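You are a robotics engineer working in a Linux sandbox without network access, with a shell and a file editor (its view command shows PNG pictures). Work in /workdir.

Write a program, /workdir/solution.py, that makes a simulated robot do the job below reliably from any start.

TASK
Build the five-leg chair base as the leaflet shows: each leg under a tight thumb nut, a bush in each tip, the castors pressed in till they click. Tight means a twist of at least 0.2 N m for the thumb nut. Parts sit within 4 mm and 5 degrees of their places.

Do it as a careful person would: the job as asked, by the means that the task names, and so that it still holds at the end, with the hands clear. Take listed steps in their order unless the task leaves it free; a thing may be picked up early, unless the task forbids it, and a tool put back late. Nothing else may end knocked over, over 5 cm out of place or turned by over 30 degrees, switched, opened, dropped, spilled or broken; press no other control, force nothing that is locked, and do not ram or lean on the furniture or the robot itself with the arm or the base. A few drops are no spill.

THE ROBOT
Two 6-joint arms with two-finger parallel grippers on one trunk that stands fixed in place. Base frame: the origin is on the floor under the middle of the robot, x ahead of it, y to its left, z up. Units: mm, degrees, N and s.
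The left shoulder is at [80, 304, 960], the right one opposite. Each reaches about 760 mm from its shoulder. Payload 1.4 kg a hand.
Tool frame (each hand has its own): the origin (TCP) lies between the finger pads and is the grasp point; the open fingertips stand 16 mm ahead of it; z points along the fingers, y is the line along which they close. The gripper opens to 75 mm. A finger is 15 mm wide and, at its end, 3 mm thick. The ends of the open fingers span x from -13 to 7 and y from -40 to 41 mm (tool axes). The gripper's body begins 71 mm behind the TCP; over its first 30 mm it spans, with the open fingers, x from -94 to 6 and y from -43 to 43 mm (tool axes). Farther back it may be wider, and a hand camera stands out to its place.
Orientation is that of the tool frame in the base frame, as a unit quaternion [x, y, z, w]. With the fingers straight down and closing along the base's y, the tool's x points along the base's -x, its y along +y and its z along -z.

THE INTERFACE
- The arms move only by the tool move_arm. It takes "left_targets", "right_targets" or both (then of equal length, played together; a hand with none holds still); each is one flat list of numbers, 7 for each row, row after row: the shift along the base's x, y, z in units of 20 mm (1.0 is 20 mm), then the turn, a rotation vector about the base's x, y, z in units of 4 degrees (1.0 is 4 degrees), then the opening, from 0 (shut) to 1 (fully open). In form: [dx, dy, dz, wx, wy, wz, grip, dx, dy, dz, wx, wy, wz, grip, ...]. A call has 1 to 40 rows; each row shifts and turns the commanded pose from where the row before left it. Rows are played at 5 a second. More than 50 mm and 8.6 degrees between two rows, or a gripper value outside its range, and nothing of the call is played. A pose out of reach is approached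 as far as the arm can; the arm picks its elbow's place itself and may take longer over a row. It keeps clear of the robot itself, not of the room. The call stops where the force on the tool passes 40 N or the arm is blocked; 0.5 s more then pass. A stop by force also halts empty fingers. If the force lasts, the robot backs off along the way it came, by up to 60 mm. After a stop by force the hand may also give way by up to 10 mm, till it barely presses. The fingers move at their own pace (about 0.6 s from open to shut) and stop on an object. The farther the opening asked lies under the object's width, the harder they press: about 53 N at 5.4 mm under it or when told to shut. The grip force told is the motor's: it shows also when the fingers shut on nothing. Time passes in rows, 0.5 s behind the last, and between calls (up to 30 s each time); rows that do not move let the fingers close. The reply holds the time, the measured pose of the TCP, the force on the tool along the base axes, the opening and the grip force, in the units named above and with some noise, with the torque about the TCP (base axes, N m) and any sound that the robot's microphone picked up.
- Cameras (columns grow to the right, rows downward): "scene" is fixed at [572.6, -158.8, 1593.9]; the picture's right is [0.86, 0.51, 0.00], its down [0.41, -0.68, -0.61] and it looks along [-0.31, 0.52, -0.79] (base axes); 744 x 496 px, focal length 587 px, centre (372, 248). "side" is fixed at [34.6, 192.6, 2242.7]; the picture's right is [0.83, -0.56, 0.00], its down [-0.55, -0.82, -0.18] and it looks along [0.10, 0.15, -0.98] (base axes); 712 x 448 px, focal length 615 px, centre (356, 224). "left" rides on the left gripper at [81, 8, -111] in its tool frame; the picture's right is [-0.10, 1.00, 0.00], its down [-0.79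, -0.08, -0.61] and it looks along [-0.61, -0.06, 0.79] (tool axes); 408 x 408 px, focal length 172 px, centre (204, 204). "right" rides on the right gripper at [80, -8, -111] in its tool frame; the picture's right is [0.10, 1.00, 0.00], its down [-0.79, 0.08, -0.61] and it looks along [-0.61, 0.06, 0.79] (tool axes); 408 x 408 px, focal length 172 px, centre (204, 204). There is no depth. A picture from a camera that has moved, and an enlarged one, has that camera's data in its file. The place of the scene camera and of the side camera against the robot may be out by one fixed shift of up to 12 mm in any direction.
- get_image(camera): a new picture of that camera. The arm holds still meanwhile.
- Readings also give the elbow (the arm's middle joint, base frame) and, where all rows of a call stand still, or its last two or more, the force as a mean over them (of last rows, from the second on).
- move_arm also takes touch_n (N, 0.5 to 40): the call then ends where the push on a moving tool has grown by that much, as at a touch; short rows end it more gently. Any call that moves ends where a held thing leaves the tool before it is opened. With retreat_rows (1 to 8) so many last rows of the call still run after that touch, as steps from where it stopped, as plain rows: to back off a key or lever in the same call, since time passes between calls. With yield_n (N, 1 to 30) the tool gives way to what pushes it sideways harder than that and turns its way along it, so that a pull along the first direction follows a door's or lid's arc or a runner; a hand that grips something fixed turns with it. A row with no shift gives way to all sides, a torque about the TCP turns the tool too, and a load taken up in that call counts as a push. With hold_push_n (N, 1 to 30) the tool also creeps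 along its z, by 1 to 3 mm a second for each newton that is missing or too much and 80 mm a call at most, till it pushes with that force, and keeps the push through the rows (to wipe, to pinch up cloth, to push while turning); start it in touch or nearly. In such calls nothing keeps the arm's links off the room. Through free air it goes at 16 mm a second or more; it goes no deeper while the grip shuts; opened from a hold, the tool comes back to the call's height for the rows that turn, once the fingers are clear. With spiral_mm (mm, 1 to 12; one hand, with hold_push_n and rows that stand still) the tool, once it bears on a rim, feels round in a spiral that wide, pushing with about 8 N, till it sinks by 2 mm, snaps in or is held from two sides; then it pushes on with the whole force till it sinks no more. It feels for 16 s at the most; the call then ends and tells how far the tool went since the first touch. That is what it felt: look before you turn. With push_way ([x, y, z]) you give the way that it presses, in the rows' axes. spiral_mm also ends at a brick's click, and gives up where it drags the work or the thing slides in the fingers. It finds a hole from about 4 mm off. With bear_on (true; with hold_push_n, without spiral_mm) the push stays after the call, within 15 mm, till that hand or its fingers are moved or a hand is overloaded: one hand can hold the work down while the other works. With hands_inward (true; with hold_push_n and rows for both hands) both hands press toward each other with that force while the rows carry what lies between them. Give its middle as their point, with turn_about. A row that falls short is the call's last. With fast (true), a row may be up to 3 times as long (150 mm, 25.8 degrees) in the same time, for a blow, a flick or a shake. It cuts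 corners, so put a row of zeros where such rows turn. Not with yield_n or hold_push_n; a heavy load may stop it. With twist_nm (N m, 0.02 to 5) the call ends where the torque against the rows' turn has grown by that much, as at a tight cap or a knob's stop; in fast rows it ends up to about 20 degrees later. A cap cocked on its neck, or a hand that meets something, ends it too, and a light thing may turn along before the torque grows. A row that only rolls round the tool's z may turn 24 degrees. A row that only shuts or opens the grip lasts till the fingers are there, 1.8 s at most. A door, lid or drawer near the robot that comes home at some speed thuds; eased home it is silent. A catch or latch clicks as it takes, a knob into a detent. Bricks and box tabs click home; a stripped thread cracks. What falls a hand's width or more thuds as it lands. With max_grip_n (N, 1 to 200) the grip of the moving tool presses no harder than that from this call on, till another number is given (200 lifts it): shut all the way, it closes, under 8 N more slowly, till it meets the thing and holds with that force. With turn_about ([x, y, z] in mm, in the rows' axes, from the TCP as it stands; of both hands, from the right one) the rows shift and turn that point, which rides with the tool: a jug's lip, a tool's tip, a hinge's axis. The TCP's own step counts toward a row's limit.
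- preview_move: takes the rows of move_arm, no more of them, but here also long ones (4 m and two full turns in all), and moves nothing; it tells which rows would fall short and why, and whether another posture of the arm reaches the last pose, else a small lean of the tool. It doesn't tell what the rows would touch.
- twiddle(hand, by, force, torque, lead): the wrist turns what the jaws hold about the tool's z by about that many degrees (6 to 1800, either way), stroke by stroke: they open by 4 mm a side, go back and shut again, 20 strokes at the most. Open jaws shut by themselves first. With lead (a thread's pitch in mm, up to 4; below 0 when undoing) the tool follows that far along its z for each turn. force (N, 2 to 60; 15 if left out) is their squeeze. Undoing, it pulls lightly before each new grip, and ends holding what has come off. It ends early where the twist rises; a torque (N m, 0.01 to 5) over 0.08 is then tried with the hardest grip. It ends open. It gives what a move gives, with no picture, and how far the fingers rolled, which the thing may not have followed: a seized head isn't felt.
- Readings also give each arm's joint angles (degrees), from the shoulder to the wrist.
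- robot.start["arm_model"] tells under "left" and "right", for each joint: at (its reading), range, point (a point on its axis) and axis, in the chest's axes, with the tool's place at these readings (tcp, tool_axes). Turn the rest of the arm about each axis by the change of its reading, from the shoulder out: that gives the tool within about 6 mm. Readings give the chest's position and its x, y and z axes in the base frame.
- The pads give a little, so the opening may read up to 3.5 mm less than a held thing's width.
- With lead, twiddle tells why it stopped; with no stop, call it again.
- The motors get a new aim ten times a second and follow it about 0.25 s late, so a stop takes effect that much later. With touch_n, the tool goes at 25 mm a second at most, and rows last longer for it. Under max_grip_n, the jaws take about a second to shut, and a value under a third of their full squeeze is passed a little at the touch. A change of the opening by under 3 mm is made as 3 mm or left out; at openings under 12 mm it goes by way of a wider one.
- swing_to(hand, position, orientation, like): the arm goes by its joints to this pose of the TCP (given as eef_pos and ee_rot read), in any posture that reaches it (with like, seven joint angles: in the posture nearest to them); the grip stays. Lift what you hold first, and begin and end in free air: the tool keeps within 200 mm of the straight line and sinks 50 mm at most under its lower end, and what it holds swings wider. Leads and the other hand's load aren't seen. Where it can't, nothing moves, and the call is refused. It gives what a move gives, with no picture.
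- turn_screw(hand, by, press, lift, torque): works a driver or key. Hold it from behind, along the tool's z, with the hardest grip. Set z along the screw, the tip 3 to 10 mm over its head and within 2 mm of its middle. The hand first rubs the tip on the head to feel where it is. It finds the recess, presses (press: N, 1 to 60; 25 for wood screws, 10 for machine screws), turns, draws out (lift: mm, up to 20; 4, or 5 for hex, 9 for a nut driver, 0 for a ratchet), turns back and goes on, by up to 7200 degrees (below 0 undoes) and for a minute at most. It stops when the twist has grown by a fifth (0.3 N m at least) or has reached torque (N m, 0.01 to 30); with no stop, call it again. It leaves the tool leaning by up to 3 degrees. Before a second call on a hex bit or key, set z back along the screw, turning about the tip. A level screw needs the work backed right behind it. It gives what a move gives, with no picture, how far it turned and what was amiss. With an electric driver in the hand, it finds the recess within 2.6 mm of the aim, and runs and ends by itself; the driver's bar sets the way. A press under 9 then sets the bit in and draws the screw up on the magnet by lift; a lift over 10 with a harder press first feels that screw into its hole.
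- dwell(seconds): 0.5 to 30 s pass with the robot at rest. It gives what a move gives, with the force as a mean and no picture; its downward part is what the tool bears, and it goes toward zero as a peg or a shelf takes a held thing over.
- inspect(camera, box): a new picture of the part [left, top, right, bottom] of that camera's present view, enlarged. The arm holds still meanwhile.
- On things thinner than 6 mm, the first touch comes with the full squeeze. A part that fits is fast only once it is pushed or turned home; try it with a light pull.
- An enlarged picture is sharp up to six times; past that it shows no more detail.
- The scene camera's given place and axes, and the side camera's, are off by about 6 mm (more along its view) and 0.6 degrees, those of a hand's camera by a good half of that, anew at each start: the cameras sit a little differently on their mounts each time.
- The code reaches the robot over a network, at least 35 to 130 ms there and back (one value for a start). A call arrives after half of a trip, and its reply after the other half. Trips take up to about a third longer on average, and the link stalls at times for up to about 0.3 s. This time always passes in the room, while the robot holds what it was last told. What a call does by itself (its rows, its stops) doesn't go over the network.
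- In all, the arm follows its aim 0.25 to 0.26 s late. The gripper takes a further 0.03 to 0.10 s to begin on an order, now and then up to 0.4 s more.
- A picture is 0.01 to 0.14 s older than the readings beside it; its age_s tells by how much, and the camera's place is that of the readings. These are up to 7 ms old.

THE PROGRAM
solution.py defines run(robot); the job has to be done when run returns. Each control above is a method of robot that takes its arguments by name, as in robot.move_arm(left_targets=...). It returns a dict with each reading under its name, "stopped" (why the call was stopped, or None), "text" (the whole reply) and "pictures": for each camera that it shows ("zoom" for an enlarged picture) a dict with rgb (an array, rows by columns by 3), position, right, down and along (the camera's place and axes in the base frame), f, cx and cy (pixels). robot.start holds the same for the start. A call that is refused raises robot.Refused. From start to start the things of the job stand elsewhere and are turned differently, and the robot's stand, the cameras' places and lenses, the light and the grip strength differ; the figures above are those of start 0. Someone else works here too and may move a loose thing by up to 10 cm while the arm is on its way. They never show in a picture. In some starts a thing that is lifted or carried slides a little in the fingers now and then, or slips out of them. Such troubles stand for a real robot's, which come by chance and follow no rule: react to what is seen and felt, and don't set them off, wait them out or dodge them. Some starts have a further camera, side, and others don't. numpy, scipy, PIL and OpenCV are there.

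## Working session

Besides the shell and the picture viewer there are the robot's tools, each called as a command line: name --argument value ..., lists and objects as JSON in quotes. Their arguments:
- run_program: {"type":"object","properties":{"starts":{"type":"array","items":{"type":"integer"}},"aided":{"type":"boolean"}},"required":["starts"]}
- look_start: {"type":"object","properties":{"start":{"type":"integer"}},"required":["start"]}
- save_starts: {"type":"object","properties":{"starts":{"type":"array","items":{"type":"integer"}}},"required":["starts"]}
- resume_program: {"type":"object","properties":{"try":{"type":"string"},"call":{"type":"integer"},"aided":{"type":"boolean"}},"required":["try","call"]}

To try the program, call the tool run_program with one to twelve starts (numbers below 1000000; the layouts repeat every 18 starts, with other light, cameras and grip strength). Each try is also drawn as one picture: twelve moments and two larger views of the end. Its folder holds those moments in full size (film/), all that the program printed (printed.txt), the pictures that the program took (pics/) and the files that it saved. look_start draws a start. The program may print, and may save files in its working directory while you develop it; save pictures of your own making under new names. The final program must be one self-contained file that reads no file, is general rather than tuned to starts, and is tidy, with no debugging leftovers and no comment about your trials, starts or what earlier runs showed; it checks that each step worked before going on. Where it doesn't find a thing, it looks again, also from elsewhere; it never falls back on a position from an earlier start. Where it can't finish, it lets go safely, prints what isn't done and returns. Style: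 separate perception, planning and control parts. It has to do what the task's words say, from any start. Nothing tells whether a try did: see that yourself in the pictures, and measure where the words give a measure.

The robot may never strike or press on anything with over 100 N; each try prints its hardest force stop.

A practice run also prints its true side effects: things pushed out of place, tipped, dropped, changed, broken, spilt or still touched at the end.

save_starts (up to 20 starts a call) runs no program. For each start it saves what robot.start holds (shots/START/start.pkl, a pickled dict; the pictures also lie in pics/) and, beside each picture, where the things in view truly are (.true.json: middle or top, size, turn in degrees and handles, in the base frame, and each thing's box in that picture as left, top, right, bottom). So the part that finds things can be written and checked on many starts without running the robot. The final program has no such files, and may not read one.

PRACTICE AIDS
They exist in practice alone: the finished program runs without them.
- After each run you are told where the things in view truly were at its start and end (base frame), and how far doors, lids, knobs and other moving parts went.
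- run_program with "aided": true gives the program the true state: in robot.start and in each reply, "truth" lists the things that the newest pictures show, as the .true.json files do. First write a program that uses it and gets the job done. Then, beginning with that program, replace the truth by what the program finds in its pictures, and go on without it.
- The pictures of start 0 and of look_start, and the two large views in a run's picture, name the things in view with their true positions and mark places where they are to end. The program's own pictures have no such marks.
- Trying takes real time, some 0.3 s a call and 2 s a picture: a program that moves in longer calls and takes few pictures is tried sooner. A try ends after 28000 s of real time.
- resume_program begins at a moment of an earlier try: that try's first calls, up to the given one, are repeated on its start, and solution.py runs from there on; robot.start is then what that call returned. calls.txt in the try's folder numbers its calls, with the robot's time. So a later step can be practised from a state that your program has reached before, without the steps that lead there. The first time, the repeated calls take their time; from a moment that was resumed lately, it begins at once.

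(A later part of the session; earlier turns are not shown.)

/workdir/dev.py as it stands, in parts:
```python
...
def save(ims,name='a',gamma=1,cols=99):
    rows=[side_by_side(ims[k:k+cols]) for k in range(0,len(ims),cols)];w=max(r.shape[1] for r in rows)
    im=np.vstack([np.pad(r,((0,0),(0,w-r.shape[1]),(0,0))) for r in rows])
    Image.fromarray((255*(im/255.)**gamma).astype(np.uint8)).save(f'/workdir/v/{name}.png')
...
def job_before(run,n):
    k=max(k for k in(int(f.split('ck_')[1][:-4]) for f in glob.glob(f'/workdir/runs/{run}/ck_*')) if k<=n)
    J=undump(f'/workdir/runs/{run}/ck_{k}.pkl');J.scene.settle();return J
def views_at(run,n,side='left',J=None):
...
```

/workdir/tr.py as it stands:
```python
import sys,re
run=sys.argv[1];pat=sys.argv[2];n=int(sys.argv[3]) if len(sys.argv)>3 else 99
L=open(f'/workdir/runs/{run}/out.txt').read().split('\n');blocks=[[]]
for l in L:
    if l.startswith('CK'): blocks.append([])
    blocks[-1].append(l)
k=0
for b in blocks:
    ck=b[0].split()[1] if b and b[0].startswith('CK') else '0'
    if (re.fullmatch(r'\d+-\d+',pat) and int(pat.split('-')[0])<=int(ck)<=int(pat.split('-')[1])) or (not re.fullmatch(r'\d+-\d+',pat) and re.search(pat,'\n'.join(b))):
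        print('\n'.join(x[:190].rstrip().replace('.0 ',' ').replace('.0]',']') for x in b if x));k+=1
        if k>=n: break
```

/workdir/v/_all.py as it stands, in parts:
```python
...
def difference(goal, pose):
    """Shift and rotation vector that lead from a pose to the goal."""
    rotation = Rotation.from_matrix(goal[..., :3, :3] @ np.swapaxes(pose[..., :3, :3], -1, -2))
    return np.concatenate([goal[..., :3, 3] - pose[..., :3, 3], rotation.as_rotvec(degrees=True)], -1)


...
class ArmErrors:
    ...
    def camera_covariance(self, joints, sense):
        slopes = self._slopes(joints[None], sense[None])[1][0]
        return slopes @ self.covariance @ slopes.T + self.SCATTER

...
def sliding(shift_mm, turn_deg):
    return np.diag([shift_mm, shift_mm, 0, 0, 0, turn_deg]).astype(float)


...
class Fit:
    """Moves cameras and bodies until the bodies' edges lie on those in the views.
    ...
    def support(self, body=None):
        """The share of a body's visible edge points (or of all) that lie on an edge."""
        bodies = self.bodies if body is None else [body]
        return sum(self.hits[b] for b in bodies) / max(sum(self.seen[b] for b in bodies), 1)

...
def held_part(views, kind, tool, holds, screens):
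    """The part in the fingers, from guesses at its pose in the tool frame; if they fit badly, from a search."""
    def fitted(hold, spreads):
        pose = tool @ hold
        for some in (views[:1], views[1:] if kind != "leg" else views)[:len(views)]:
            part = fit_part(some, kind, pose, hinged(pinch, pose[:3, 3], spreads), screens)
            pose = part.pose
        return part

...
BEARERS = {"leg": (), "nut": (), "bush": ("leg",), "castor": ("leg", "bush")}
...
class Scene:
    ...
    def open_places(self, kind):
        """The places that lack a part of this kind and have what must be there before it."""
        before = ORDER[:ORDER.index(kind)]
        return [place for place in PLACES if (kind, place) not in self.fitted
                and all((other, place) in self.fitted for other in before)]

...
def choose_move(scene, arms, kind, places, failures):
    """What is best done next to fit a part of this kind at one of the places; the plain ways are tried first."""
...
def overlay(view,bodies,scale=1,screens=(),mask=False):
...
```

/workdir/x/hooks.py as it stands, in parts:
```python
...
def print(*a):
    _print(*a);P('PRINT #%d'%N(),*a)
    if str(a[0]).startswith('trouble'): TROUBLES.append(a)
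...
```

```bash
cd /workdir && cat > t42.py <<'E'
from dev import *
def f1(v): return '['+' '.join('%.1f'%x for x in np.ravel(v))+']'
run,n,place=sys.argv[1],int(sys.argv[2]),int(sys.argv[3]);kind=sys.argv[4]
J,arm,views=views_at(run,n);S=J.scene;wide=views[0];cam0=wide.camera.pose;hub0=S.hub.pose
bearers=[S.fitted[o,place] for o in BEARERS[kind]];b0=[b.pose for b in bearers]
free={S.hub:sliding(2,1),**{b:sliding(1.5,b.kind=='leg') for b in bearers}}
freedom={wide.camera:np.linalg.cholesky(arm.errors.camera_covariance(arm.joints,arm.sense)),**free}
print(np.sqrt(np.diag(arm.errors.camera_covariance(arm.joints,arm.sense))))
bodies=[S.board,S.hub,*bearers];ims=[]
def rep(t,fit=None):
    print(t,'cam',f1(difference(wide.camera.pose,cam0)),'hub',f1(difference(S.hub.pose,hub0)[[0,1,5]]),[f1(difference(b.pose,p)[[0,1,5]]) for b,p in zip(bearers,b0)],fit and ['%.2f/%d'%(fit.support(b),fit.seen[b]) for b in bodies])
    ims.append(overlay(wide,bodies,2));ims.append(overlay(views[1],bodies,2))
rep('prior')
fit=Fit([wide],bodies,freedom,screens=[S.mount,*S.bodies()]);rep('wide',fit)
save(ims,cols=2,gamma=.7)
E
python t42.py 044_start57 1010 1 bush
```

```text
[1.33 1.34 1.03 0.29 0.22 0.13]
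prior cam [0.0 0.0 0.0 0.0 0.0 0.0] hub [0.0 0.0 0.0] ['[0.0 0.0 0.0]'] None
wide cam [0.7 -0.9 0.1 -0.1 -0.2 0.1] hub [-0.5 -0.5 -0.3] ['[-1.0 1.9 -0.3]'] ['1.00/39', '0.88/57', '0.76/83']
```

View /workdir/v/a.png

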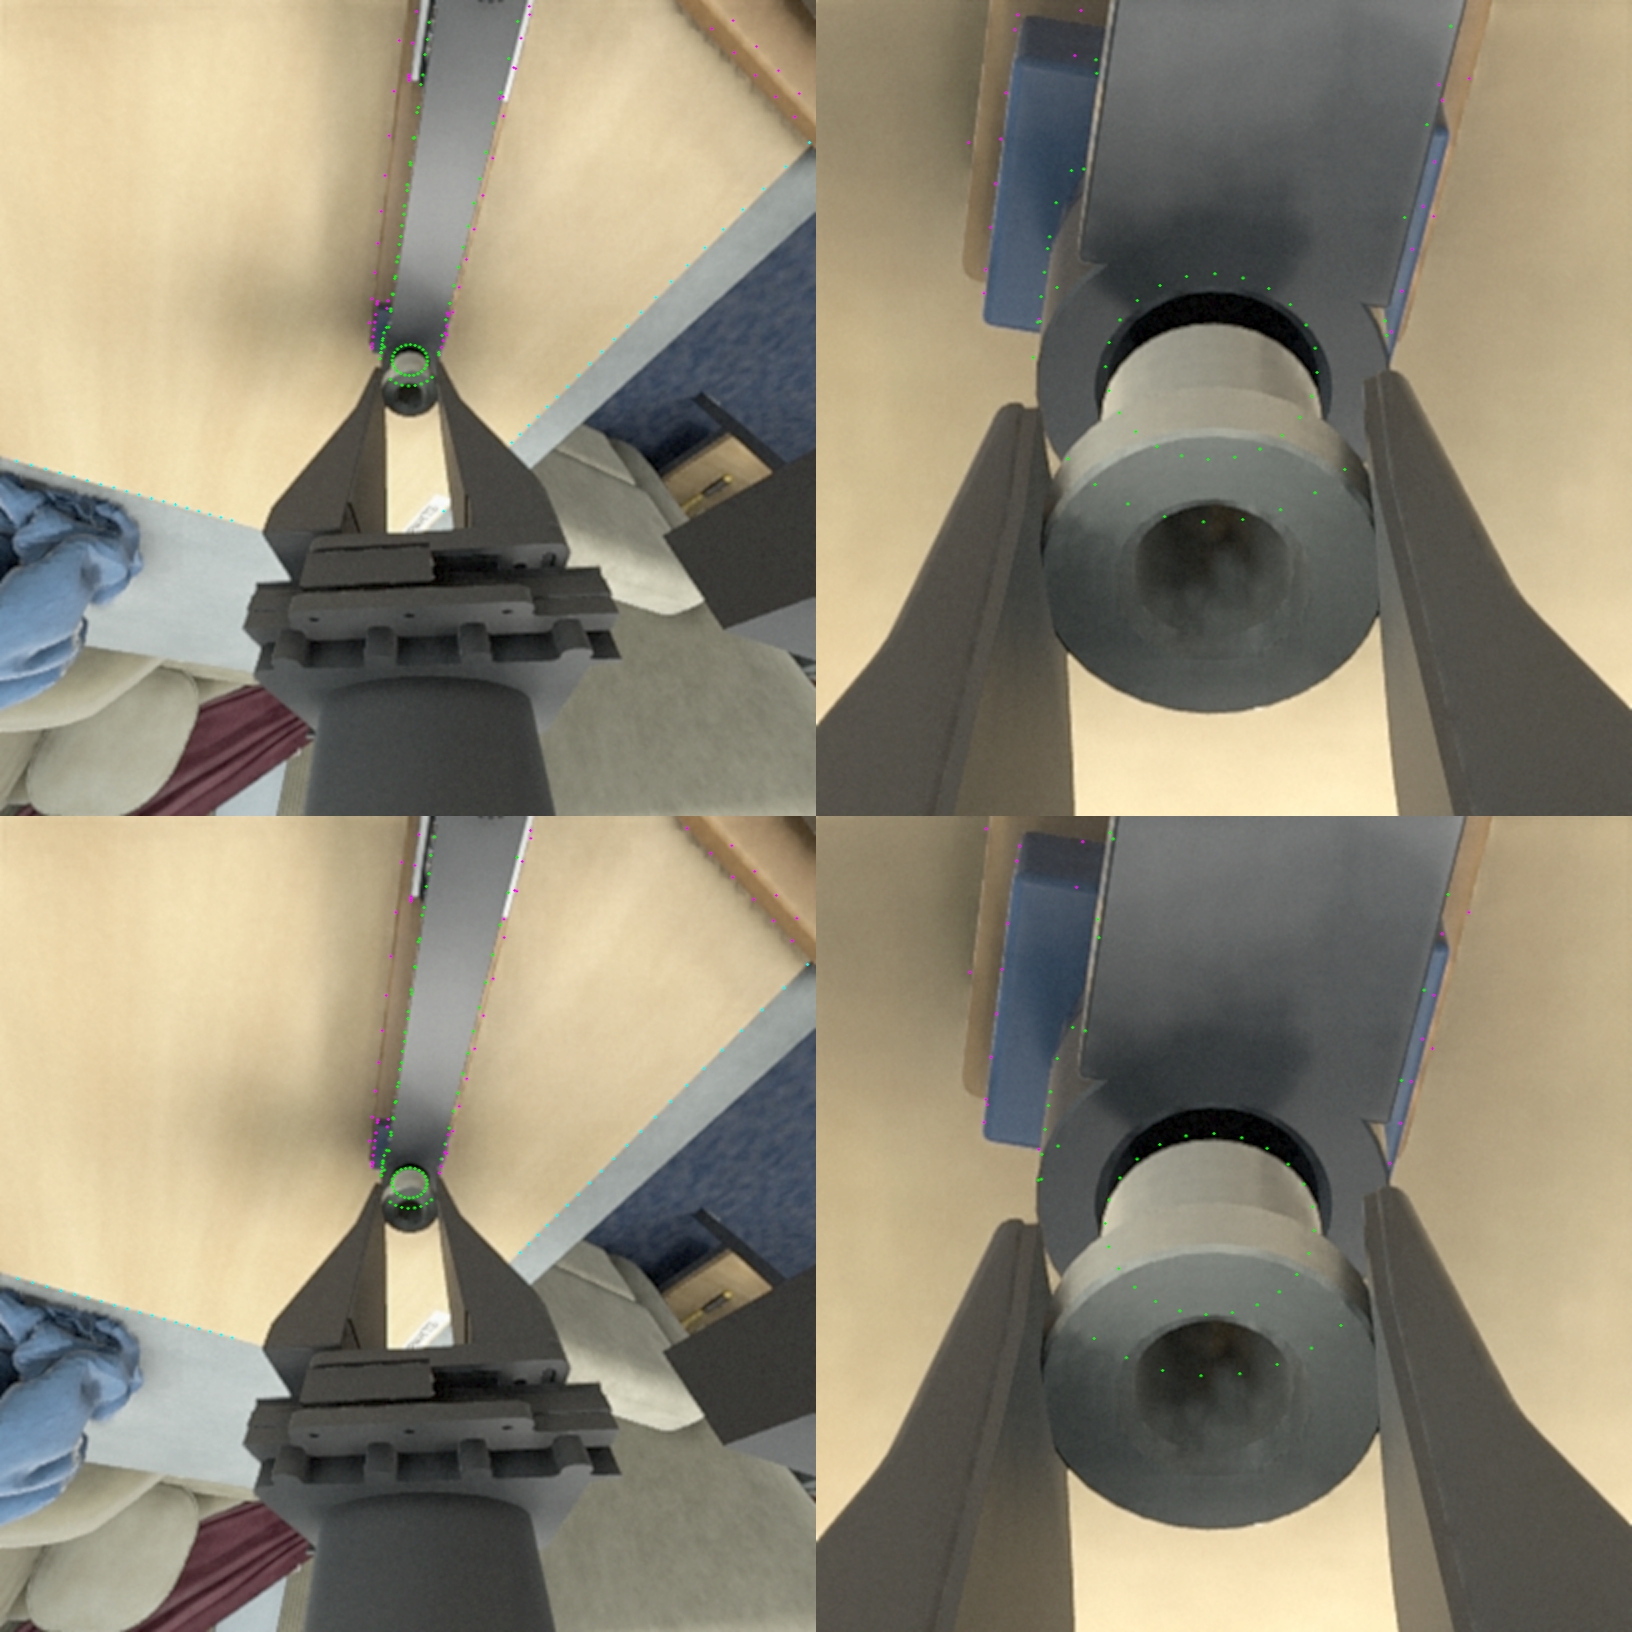

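```bash
cd /workdir && sed -n '/^def visible_edges/,/^class Fit/p' m/30_vision.py; cat > t42.py <<'E'
from dev import *
def f1(v): return '['+' '.join('%.1f'%x for x in np.ravel(v))+']'
run,n,place=sys.argv[1],int(sys.argv[2]),int(sys.argv[3]);kind=sys.argv[4]
J=job_before(run,n);S=J.scene;m=choose_move(S,J.arms,kind,S.open_places(kind),J.failures);S.loose.remove(m.part)
J,arm,views=views_at(run,n,J=J);wide=views[0];cam0=wide.camera.pose;hub0=S.hub.pose
held=held_part(views,kind,arm.tool,[m.hold],[]);print(held.support)
bearers=[S.fitted[o,place] for o in BEARERS[kind]];b0=[b.pose for b in bearers]
free={S.hub:sliding(2,1),**{b:sliding(1.5,b.kind=='leg') for b in bearers}}
freedom={wide.camera:np.linalg.cholesky(arm.errors.camera_covariance(arm.joints,arm.sense)),**free}
bodies=[S.board,S.hub,*bearers];ims=[];scr=[S.mount,*S.bodies(),held]
def rep(t,fit=None):
    print(t,'cam',f1(difference(wide.camera.pose,cam0)),'hub',f1(difference(S.hub.pose,hub0)[[0,1,5]]),[f1(difference(b.pose,p)[[0,1,5]]) for b,p in zip(bearers,b0)],fit and ['%.2f/%d'%(fit.support(b),fit.seen[b]) for b in bodies])
    ims.append(overlay(views[1],bodies,1.3,[held]))
rep('prior')
fit=Fit([wide],bodies,freedom,screens=scr);rep('wide',fit)
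fit=Fit(views,bodies,freedom,(10,7,5,3,2,2),screens=scr);rep('both',fit)
save(ims,gamma=.7)
E
python t42.py 044_start57 1010 1 bush
```

```text
def visible_edges(view, body, solids):
    """Edge points and tangents of a body, in its own frame, that show in a view."""
    points, tangents = body.shape.edges(transform(inverse(body.pose), view.camera.position))
    placed = transform(body.pose, points)
    keep = np.flatnonzero(view.shows(view.project(placed), 3))
    nearer = placed[keep] + CHAMFER_DEPTH * unit(view.camera.position - placed[keep])
    keep = keep[~blocked(nearer, view.camera.position, solids)]
    return points[keep], tangents[keep]


def edge_normals(view, points, tangents):
    pixels = view.project(points)
    along = unit(view.project(points + 0.1 * tangents) - pixels)
    return pixels, along, np.stack([-along[..., 1], along[..., 0]], -1)


def match_edges(view, points, tangents, reach):
    """For each model point the edge within reach (pixels) across it: place, normal, weight."""
    pixels, along, normals = edge_normals(view, points, tangents)
    steps = np.arange(-reach - 1, reach + 1.1, 0.5)
    lines = pixels[:, None] + steps[:, None] * normals[:, None]
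    profiles = sum(view.sample(view.channels, lines + aside * along[:, None]) for aside in (-1.5, 0, 1.5)) / 3
    slopes, steps = length(profiles[:, 2:] - profiles[:, :-2]), steps[2:-2]
    before, middle, after = slopes[:, :-2], slopes[:, 1:-1], slopes[:, 2:]
    merit = (middle >= before) * (middle >= after) * np.sqrt(middle) * np.exp(-1.4 * (steps / reach) ** 2)
    best = np.arange(len(points)), merit.argmax(1)
    bend = np.minimum(before[best] - 2 * middle[best] + after[best], -1e-9)
    offsets = steps[best[1]] + np.clip(0.25 * (before[best] - after[best]) / bend, -0.5, 0.5)
    weights = np.clip((middle[best] - 0.02) / 0.05, 0, 1) * (merit[best] > 0)
    return pixels + offsets[:, None] * normals, normals, weights


def loosely(shift_mm, turn_deg):
    return np.diag([shift_mm] * 3 + [turn_deg] * 3).astype(float)


def sliding(shift_mm, turn_deg):
    return np.diag([shift_mm, shift_mm, 0, 0, 0, turn_deg]).astype(float)


def hinged(frame, origin, spreads):
    """The freedom of a body with this origin to shift along and turn about the axes of a frame."""
    axes = frame[:3, :3]
    levers = np.radians(np.cross(axes.T, origin - frame[:3, 3])).T
    return np.block([[axes, levers], [np.zeros((3, 3)), axes]]) * spreads


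class Fit:
0.72978663
prior cam [0.0 0.0 0.0 0.0 0.0 0.0] hub [0.0 0.0 0.0] ['[0.0 0.0 0.0]'] None
wide cam [0.7 -1.0 0.1 -0.1 -0.2 0.1] hub [-0.5 -0.5 -0.3] ['[-0.9 1.7 -0.3]'] ['1.00/39', '0.91/56', '0.94/64']
both cam [0.8 -1.0 0.1 -0.1 -0.2 0.1] hub [-0.4 -0.5 -0.2] ['[-1.0 2.1 -0.4]'] ['1.00/39', '0.91/80', '0.92/95']
```

View /workdir/v/a.png

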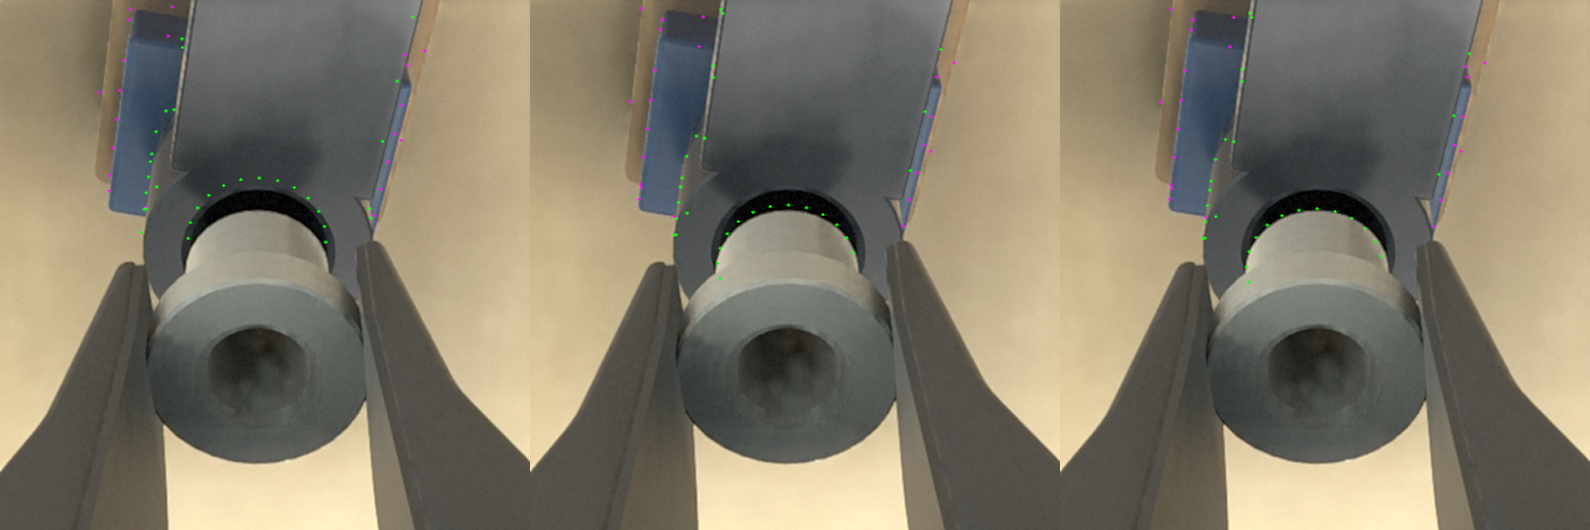

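```bash
cd /workdir && cat > st.py <<'E'
import sys,re,glob,collections
for d in sorted(glob.glob(f'/workdir/runs/{sys.argv[1]}_*')):
    out=collections.defaultdict(list);kind=None;n=0
    for l in open(d+'/out.txt'):
        if l.startswith('MOVE'):
            if n: out[kind].append('%d!'%n)
            w=l.split();kind=w[2] if len(w)>2 else None;n=0
        if l.startswith('  peck'):
            n+=1
            if ' IN ' in l: out[kind].append(str(n));n=0
    print(d[-2:],*[k+':'+','.join(v) for k,v in out.items()])
E
python st.py 044; python tr.py 044_start57 1206-1500 | grep -v "recheck\|  grasp\|^CK" | cut -c1-175
```

```text
57 leg:1,1,1,1,2 nut:1,1,1,1,1 bush:8,1,1,1,1 castor:1,1,1
59 leg:2,1,2,1,3 nut:1,1,1,1,1 bush:1,4,1,1,1 castor:1,1,4!,1,1,1,1,1
60 leg:1,1,3,3,1 nut:1,1,1,2 bush:1,1,4,2 castor:1,1,1,1,1
61 leg:1,1,1,1,1 nut:1,1,1,1,1 bush:1,1,1,2,1 castor:1,1,1,1,1
64 leg:2,1,2,1,3 nut:1,1,1,1,1 bush:1,1,2,2!,1,14!,4 castor:1
68 leg:1,1,1,1,1 nut:1,1,1,1,1 bush:1,1,1,1 castor:1,1,1,1
MOVE Pick bush [331 105 769] t1 86/0.89 c6 l t30 J5-5 J6-8 el142 op42
  lower #1212 [1.3 -1.6 0.6] [-0.3 1.2 -1.3]
  held #1216 0.86 [-1.7 -0.3 1.6 0.5 -0.4 -0.3]
  dest 4 [623. 114. 780.] t0 l t30 J5-1 J6-0 el56
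  held #1220 0.90 [0.3 0.1 0 -0.1 0.8 0.1]
  peck #1222 IN aside [0 0] at [-0.6 0 14.9] h 10 end [-1 0.4] Fz3 el56 [1.5 -0.1 1.1] [-0.6 0 0.9]
  sink #1225 h4 [-1.4 -0.7 0.1 -0.1 0.4] Fz6
  occupant #1230 bush 4 0.83 home [-0.3 0 0.9 0 -0.1 0]
MOVE Pick castor [ 426 -176  803] t1 136/0.81 c15 r t1 J5-2 J6+16 el87 op67
  lower #1235 [0.8 -1.3 -0.6]
  held #1239 0.90 [-0.2 2.4 -0.6 -2.2 -0.9 2.6]
  dest 3 [412.  38. 802.] t0 r t2 J5-2 J6+95 el60
  held #1244 0.95 [0.5 -0.3 -0.6 0.2 0.2 -0]
  peck #1246 IN aside [0 0] at [1 -0.2 19.2] h 9.1 end [1 -1] Fz2 el57 [-0.8 -2.1 -4.2] [1 -0.2 0]
  sink #1248 h1.4 [0.6 -1.3 -0.5 -0.4 0.1] Fz6
  occupant #1254 castor 3 0.91 NOT [0.4 -0.3 2.1 -0 -0.1 27.8]
MOVE Pick castor [415  22 835] t0 170/0.91 c39 l t0 J5-2 J6-38 el66 op67
  lower #1259 [-0.5 0.2 -0.4]
  sink #1261 h1.3 [0.6 -0.3 -0.1 0.2 0.1] Fz6
  !! move_arm #1265 None ['heard: snap']
  press [-1.5 -0.8 0] 10/840.8 15/838.1 24/836.9 -2/842.1
  occupant #1271 castor 3 0.94 home [-0.1 -0.4 1.1 -0.1 0.1 -0.1]
MOVE Pick castor [ 578 -176  802] t2 141/0.87 c17 r t38 J5+8 J6+12 el98 op67
  lower #1276 [0.5 -0.7 1.1]
  held #1280 0.92 [-2.7 0.9 2.3 -0.8 -4.5 1.1]
  dest None [313.  29. 765.] t47 r t12 J5+2 J6-19 el40
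  held #1283 0.91 [-0.3 0.1 0.2 -0.2 -0.1 0]
  lower #1285 [-1.7 -0.8 0.9] [0.3 1.4 0.9]
MOVE Pick castor [323  61 775] t47 172/0.90 c4 l t37 J5-39 J6+98 el127 op67
  lower #1297 [-1.3 -0.1 -1.6] [2.5 0.3 0.9] [1.4 0.3 0.4]
  held #1301 0.90 [-0 -0.1 -0.2 0.1 -0 0.1]
  dest 1 [405. 397. 802.] t0 l t10 J5+9 J6+91 el107
  held #1306 0.95 [-2 0 -1.4 -0.1 0.5 -0]
  held #1310 0.96 [0 -0 -0.1 -0 -0.1 -0]
  peck #1314 IN aside [0 0] at [-0.9 0.1 21.1] h 19.2 16.4 10.7 end [-5.2 16.6] Fz8 el105 [0.2 -0.2 -1.3] [0.1 0.3 -1] [-0.9 0.1 1.9]
  sink #1318 h-6.3 [-6.2 2.7 -0.2 0.9 0.2] Fz3
  !! move_arm #1324 stopped in row 7 (left hand): the force on the tool passed its limit at 44 N (the readings are from after the stop); the commanded pose is now the measured
  !! move_arm #1326 stopped in row 7 (left hand): the force on the tool passed its limit at 49 N (the readings are from after the stop); the commanded pose is now the measured
  !! move_arm #1328 stopped in row 7 (left hand): the force on the tool passed its limit at 48 N (the readings are from after the stop); the commanded pose is now the measured
  press [-5.5 8.2 -8.2] 10/832.4 17/831.3 23/828.8 29/824.6 36/823.5 6/832 1/833 7/831.3 1/832.3 -0/830.7 -1/831.2 -1/831.7
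  occupant #1335 castor 1 0.14 NOT [-0.1 0.1 20.8 0.6 0 150.3]
PRINT #1335 trouble: the castor does not sit at its place
  occupant #1341 castor 1 0.17 NOT [-0.4 0.2 4.7 0.9 -0.2 118.9]
  occupant #1344 castor 1 0.17 NOT [-0.7 -0.3 -0.1 -0.4 -0 12.2]
  occupant #1347 bush 1 0.75 home [-1.4 0.9 0.7 -0.8 -0.8 0]
survey #1356 1 missing [0, 0, 0, 0] weak []
MOVE Pick castor [ 706 -174  774] t38 141/0.78 c19 r t48 J5+20 J6+20 el42 op67
  lower #1362 [-0.5 -1.6 0.4] [0.7 -0.6 1.8]
  held #1366 0.90 [0.5 0.6 -2 -0.2 1.2 1.5]
  dest None [339.  91. 765.] t47 r t59 J5-7 J6-6 el138
  held #1369 0.90 [0.1 0.4 0.3 -0.5 0.8 -0.1]
  lower #1370 [-0.2 -0.5 0.1]
MOVE Pick castor [320  57 774] t48 166/0.91 c3 l t38 J5+30 J6-53 el89 op67
  lower #1380 [0.4 -0.5 -0.4]
  held #1384 0.93 [-1.1 0.1 -1.3 -0.1 0 0.6]
  dest 1 [405. 395. 802.] t0 l t10 J5+9 J6+92 el108
  held #1389 0.95 [0.4 -0 -0.1 0.1 0.1 -0]
  held #1393 0.95 [-0 0 0 -0 -0 -0]
  peck #1395 IN aside [0 0] at [-0.2 -0.1 18.1] h 13.4 end [0.3 -0.8] Fz2 el106 [-0.1 0.5 -1.7] [0.3 -0.3 0.2] [-0.2 -0.1 -1.1]
  sink #1398 h1 [0.3 1.3 0.3 0 0.3] Fz3
  !! move_arm #1404 stopped in row 7 (left hand): the force on the tool passed its limit at 40 N (the readings are from after the stop); the commanded pose is now the measured
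  !! move_arm #1406 stopped in row 7 (left hand): the force on the tool passed its limit at 48 N (the readings are from after the stop); the commanded pose is now the measured
  !! move_arm #1408 stopped in row 7 (left hand): the force on the tool passed its limit at 55 N (the readings are from after the stop); the commanded pose is now the measured
  press [-0.3 4.3 0.7] 10/839.7 17/836.7 23/833.8 27/829.1 34/827.9 7/837.2 2/839.3 6/837.5 2/838.8 5/836.5 2/837.6 0/840.2
  occupant #1415 castor 1 0.97 home [-0.3 -0 1.7 -0.1 -0.1 -0.8]
PRINT #1415 trouble: the castor does not sit at its place
  occupant #1421 castor 1 0.84 NOT [-0.7 -0.1 2.9 0.1 0.1 -0.7]
  occupant #1424 castor 1 0.84 NOT [-1.1 0 2.9 -0.5 0.2 -1]
survey #1433 1 missing [0, 0, 0, 0] weak []
PRINT #1433 capped
PRINT #1434 not done: 4 of the 5 places lack their castor
END t2944 cpu206
```

```bash
cd /workdir && cat > cs.py <<'E'
import sys,re,glob
for d in sorted(glob.glob(f'/workdir/runs/{sys.argv[1]}*')):
    on=False;print('==',d[-2:]);buf=[]
    for l in open(d+'/out.txt'):
        l=l.rstrip().replace('.0 ',' ').replace('.0]',']')
        if l.startswith('MOVE'):
            on='castor' in l
            if on: print(re.sub(r' \d+/[\d.]+| op\d+|MOVE Pick castor ','',l))
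        elif on:
            if l.startswith('  dest'): print('  ->',re.sub(r'\[.*\] ','',l[7:]))
            elif l.startswith('  peck'): print(' ',re.sub(r'aside \[.*?\] | Fz.*','',l[7:]))
            elif l.startswith('  sink'): print(' ',l[2:])
            elif 'snap' in l: print('   SNAP')
            elif l.startswith('  press'): print(' ',re.sub(r'(\d+)/(\d+)\.?\d*',r'\1/\2',l[2:]))
            elif l.startswith('  occ'): print(' ',l[11:])
            elif l.startswith('PRINT'): print(' ',l[6:90])
E
python cs.py 044_start59; python cs.py 044_start61
```

```text
== 59
[ 646 -176  801] t0 c1 r t30 J5+7 J6+11 el54
  -> None t47 r t21 J5-17 J6+55 el53
[ 419 -176  801] t2 c14 r t2 J5+1 J6+17 el92
  -> 2 t0 r t2 J5-0 J6+105 el52
  #973 IN at [1.4 0.1 19.8] h 17.6 15.4 5.3 end [8.7 -16.4]
  sink #974 h-6.1 [10.2 -22.9 -3.3 -1.1 -0.9] Fz2
  #980 castor 2 0.26 NOT [0.7 0.1 8.2 0.3 -0.5 30.1]
  #980 trouble: the castor does not sit at its place
  #987 castor 2 0.17 NOT [0.2 0.3 11.5 -0.7 0.1 -70.4]
  #990 castor 2 0.29 NOT [-1.1 -0.5 3.7 0.1 1 36.4]
  #993 bush 2 0.73 home [-0.1 0.5 0.5 -0.1 0.2 -0]
[416 -50 773] t47 c15 l t13 J5+6 J6+24 el60
  -> None t47 l t12 J5-10 J6-65 el118
[316 101 774] t47 c2 l t37 J5+29 J6-42 el87
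  -> 2 t0 l t10 J5-9 J6-71 el83
  #1035 IN at [-0.1 0.6 17.8] h 12.2 end [-0.3 0.7]
  sink #1038 h0.8 [0.4 1.5 0.1 -0.1 -0] Fz4
  press [-0.8 -1.7 0.3] 10/842 16/839 23/837 29/832 6/839 0/841 6/839 1/841 6/838 2/840 5/834 2/839 -1/842
  #1056 castor 2 0.91 home [-0.1 -0 1.8 -0.2 0.1 -0.3]
  #1056 trouble: the castor does not sit at its place
  #1062 castor 2 0.80 NOT [-0.5 0.2 2.6 -0.3 0.3 -0.5]
  #1065 castor 2 0.88 NOT [-0.3 0.5 2.7 -0.2 0.2 -0.7]
[394  52 834] t0 c3 l t10 J5+11 J6+106 el83
  sink #1081 h1.9 [0.2 0.1 -0.3 0 -0] Fz4
   SNAP
  press [-0.5 0.3 0.7] 11/841 17/839 -3/840
  #1089 castor 2 0.91 home [-0.3 -0 1.4 -0.1 0 -0.3]
[399  21 771] t107 c16 r t27 J5-26 J6+101 el90
  -> None t47 r t30 J5-20 J6-39 el75
  #1101 trouble: the castor slipped out of the fingers
[ 426 -100  773] t47 c16 r t17 J5-4 J6-17 el98
  -> None t47 r t16 J5-2 J6-15 el57
[318 147 774] t47 c2 l t37 J5+31 J6-47 el101
  -> 0 t0 l t10 J5+12 J6+90 el100
  #1156 -- at [-1.4 1.7 21] h 20.1 end [-1.5 3.6]
  #1158 -- at [0.4 -0.5 20.3] h 19.4 end [0.2 1.5]
  #1168 -- at [-0.1 -0.2 20.8] h 19.4 end [-0.8 3.1]
  #1170 -- at [1.2 1.7 19.9] h 18.7 end [0.9 4]
  #1174 trouble: the castor has slid in the fingers
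  -> None t47 l t23 J5-14 J6+45 el71
  #1193 trouble: the hub is not where it was
  #1199 castor 0 0.15 NOT [0 0.1 14.1 0 0.1 65.4]
  #1202 castor 0 0.15 NOT [-0.1 -0.1 8.7 0.1 -0.5 76.8]
  #1205 bush 0 0.89 home [0.3 -0.1 0.1 -0.1 0.4 0]
[365 529 772] t47 c5 l t27 J5-16 J6+43 el65
  -> 0 t0 l t20 J5+22 J6+94 el100
  #1230 IN at [-1.8 -0.1 21.6] h 19.4 8.4 end [-2 5.2]
  sink #1233 h2.5 [-0.9 4.8 0.7 -0.1 -0.2] Fz8
   SNAP
  press [0 1 1] 10/839 16/838 25/837 -2/840
  #1242 castor 0 0.97 home [-0.1 0.4 0.8 0.1 -0 -0.7]
[ 570 -176  801] t1 c22 r t29 J5+8 J6+13 el86
  -> None t47 r t23 J5+1 J6-2 el96
  -> None t47 r t5 J5+0 J6-15 el106
[316 -60 774] t47 c15 l t17 J5-16 J6+107 el91
  -> 4 t0 l t30 J5+17 J6+32 el53
  #1280 IN at [0.7 1 20.1] h 17.5 14.4 9.6 end [10 7.1]
  sink #1281 h8.9 [10.9 8.1 0.8 -1.7 0.9] Fz5
  press [22.3 14.2 -0] 9/845 0/837 -2/838 -3/838
  #1290 castor 4 0.23 NOT [0.1 0 13.5 0.1 -0.4 -90.6]
  #1290 trouble: the castor does not sit at its place
  #1296 castor 4 0.11 NOT [-0.1 0.1 2.3 0.2 -1.6 160.5]
  #1299 castor 4 0.16 NOT [0.1 -0.1 3.9 -0.1 -0.9 95.3]
  #1302 bush 4 0.85 home [0.1 0.1 0.6 -0.4 0.3 -0]
[ 506 -185  796] t7 c22 r t3 J5-2 J6+93 el78
  -> None t47 r t37 J5-1 J6-2 el140
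[317 -56 773] t48 c10 l t18 J5+18 J6-67 el67
  -> 4 t0 l t30 J5+17 J6+32 el55
  #1353 IN at [-1.6 0.4 20.9] h 14 6.6 end [2.8 2]
  sink #1355 h0.5 [1.5 1 0.2 0.2 -0.1] Fz2
   SNAP
  press [0.3 0 0.6] 9/833 18/830 5/832 1/834 5/832 -0/834 -3/835
  #1367 castor 4 0.93 home [0.1 0.2 0.8 0.1 -0.2 -0.1]
[ 419 -305  764] t90 c45 r t2 J5-1 J6+33 el102
  -> None t88 r t2 J5-1 J6+94 el115
[321 -56 772] t85 c31 r t35 J5+29 J6-57 el87
  -> 1 t0 r t50 J5+10 J6+7 el92
  #1415 IN at [1.9 0.9 15.4] h 10.3 end [2.4 0.7]
  sink #1417 h0.1 [2.6 -1.7 -1.1 0.2 0.8] Fz10
  #1422 castor 1 0.89 NOT [-0.7 -0.9 4.9 1.4 -1.8 60.6]
[260 233 835] t2 c47 l t2 J5+4 J6+69 el135
  sink #1430 h2.5 [-1.5 -4.1 -0.3 0.2 -0.2] Fz8
   SNAP
  press [-2.7 -1.6 2.2] 9/845 15/843 23/843 -1/844
  #1440 castor 1 0.85 home [-0.5 0.1 1.2 0 -0.6 0]
[726 474 763] t90 c70 l t56 J5-20 J6-30 el49
  -> None t88 l t53 J5-46 J6-71 el133
[316 579 771] t89 c40 l t59 J5+22 J6+13 el153
  -> None t15 l t47 J5+49 J6-89 el61
[432 -45 775] t47 c10 l t17 J5+18 J6-96 el57
  -> 3 t0 l t30 J5-1 J6-2 el49
  #1496 IN at [-0.1 0.5 19.3] h 8.2 end [-1.2 -0.1]
  sink #1498 h0.3 [-1.6 -1.5 0.1 -0.1 0] Fz7
   SNAP
  press [-0.6 -1.2 0.5] 8/836 17/831 5/835 0/837 6/833 0/836 -1/836
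  #1511 castor 3 0.94 home [0.3 -0.2 0.9 -0.1 -0 1]
  #1514 castor 0 0.90 home [-0.6 0.2 1.4 -0.2 0 -0.6]
  #1517 castor 1 0.82 home [-0.3 0.3 2 -0.3 -0.4 -0.2]
  #1520 castor 2 0.80 home [-1.1 -0.2 1.6 0.7 -0.1 -0.2]
  #1523 castor 3 0.82 home [-0.1 -0.8 1.9 0.1 0.3 0.9]
  #1526 castor 4 0.94 home [0.1 0.1 1.5 0.3 -0 -0.1]
== 61
[708 -98 757] t47 c20 r t63 J5-41 J6-42 el37
  -> None t47 r t63 J5+3 J6-0 el122
[ 404 -135  793] t2 c6 l t18 J5+14 J6+54 el33
  -> 0 t0 l t18 J5+17 J6+89 el99
  #993 IN at [-0.2 -0.2 18.5] h 13 end [-0.9 -0.2]
  sink #996 h2.3 [0 0.9 0.1 -0.3 0.5] Fz5
   SNAP
  press [-1.9 3.5 -6.3] 9/840 15/837 22/835 28/829 34/826 8/836 2/838 4/830 1/831 -4/832
  #1011 castor 0 0.95 home [-0.2 0 1 -0 -0.1 -0.1]
[466  12 765] t47 c15 l t3 J5+2 J6+71 el48
  -> None t47 l t3 J5-3 J6-46 el118
[300 105 765] t47 c2 l t37 J5+21 J6-29 el85
  -> 2 t0 l t10 J5-10 J6-71 el88
  #1044 IN at [0.1 1.1 18.1] h 12.1 end [0.8 0.8]
  sink #1047 h1 [-0.7 1.3 0.3 -0 -0.1] Fz4
   SNAP
  press [-0.4 0.6 1.1] 11/843 16/840 25/838 2/844
  #1056 castor 2 0.98 home [-0 -0 1.4 -0.1 0.1 -0.4]
[ 556 -135  793] t3 c21 r t27 J5+8 J6+17 el74
[ 295 -211  761] t85 c26 r t29 J5-24 J6-15 el144
  -> None t47 r t14 J5+8 J6-46 el67
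[301   5 766] t47 c9 l t17 J5+6 J6-18 el69
  -> 4 t0 l t30 J5+15 J6+30 el58
  #1101 IN at [0.1 -0.6 20.2] h 16.4 7.9 end [5 4.8]
  sink #1103 h5.3 [9.9 7.4 1.1 -1.6 0.5] Fz0
  press [9.9 8.3 6.2] 10/848 15/842 5/844 1/847 6/839 2/845 6/837 1/842 4/832 4/842 4/827 5/841 7/819 5/837 -3/852
  #1123 castor 4 0.41 NOT [0.2 -0.4 15.7 -0.1 -0.4 0.4]
  #1123 trouble: the castor does not sit at its place
  #1129 castor 4 0.29 home [-0.5 -0.1 1.2 0.9 -0.4 0.3]
  #1132 castor 4 0.25 NOT [-0.4 -0.1 19 -0.2 0.2 -25.2]
  #1135 bush 4 0.65 NOT [0.5 0.1 4.6 -0.5 1.3 0]
  #1138 bush 4 0.66 home [1.5 1.1 1.6 -1.5 1.6 -0]
[ 480 -135  794] t115 c45 r t15 J5+4 J6+19 el77
  -> None t88 r t13 J5+11 J6-76 el91
  -> None t88 r t9 J5-1 J6-5 el61
[299 100 766] t47 c10 l t17 J5-17 J6+85 el122
  -> 4 t0 l t30 J5+14 J6+30 el57
  #1199 IN at [-0.3 -0.8 20.5] h 18.5 3.4 end [2 1.8]
  sink #1201 h-0.1 [0.2 1 0.4 0.3 -0.1] Fz0
   SNAP
  press [-0.9 1 -0.6] 9/840 16/836 -0/843
  #1209 castor 4 0.97 home [-0.9 -0.5 -0.6 0.2 -0 -0.4]
[ 555 -142  794] t85 c46 r t25 J5+13 J6+36 el61
  -> None t88 r t17 J5+15 J6+92 el92
[300   6 766] t48 c10 l t18 J5-1 J6+5 el64
  -> 3 t0 l t30 J5-12 J6-17 el50
  #1253 IN at [-1.5 -1.3 20.7] h 11.7 end [3 -2.2]
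  sink #1256 h6.7 [7.4 -4.3 0 -1 -0.1] Fz5
  press [7.8 -5.6 14.3] 7/848 1/847 -1/848 3/843 -2/844 2/840 -1/844 6/839 1/843 2/830 5/843 5/825 5/842 3/828 4/842 -2/862
  #1277 castor 3 0.20 NOT [0.4 -0.4 6.6 -0.8 0.9 -137.5]
  #1277 trouble: the castor does not sit at its place
  #1283 castor 3 0.18 NOT [-0.2 -0.3 11.7 0.5 0.3 -34.6]
  #1286 castor 3 0.11 NOT [0.2 -0 -0.3 -0.2 0.1 114]
  #1289 bush 3 0.85 home [-0.4 0.4 0.1 -0.4 -0.2 -0]
[428 216 831] t91 c42 l t43 J5+41 J6-46 el89
  #1310 trouble: the castor is not where it was
[422 199 832] t37 c23 l t37 J5-38 J6-106 el106
  #1334 trouble: the castor is not where it was
[704  27 758] t82 c64 l t50 J5+18 J6+43 el32
  #1365 trouble: the fingers missed the castor
```

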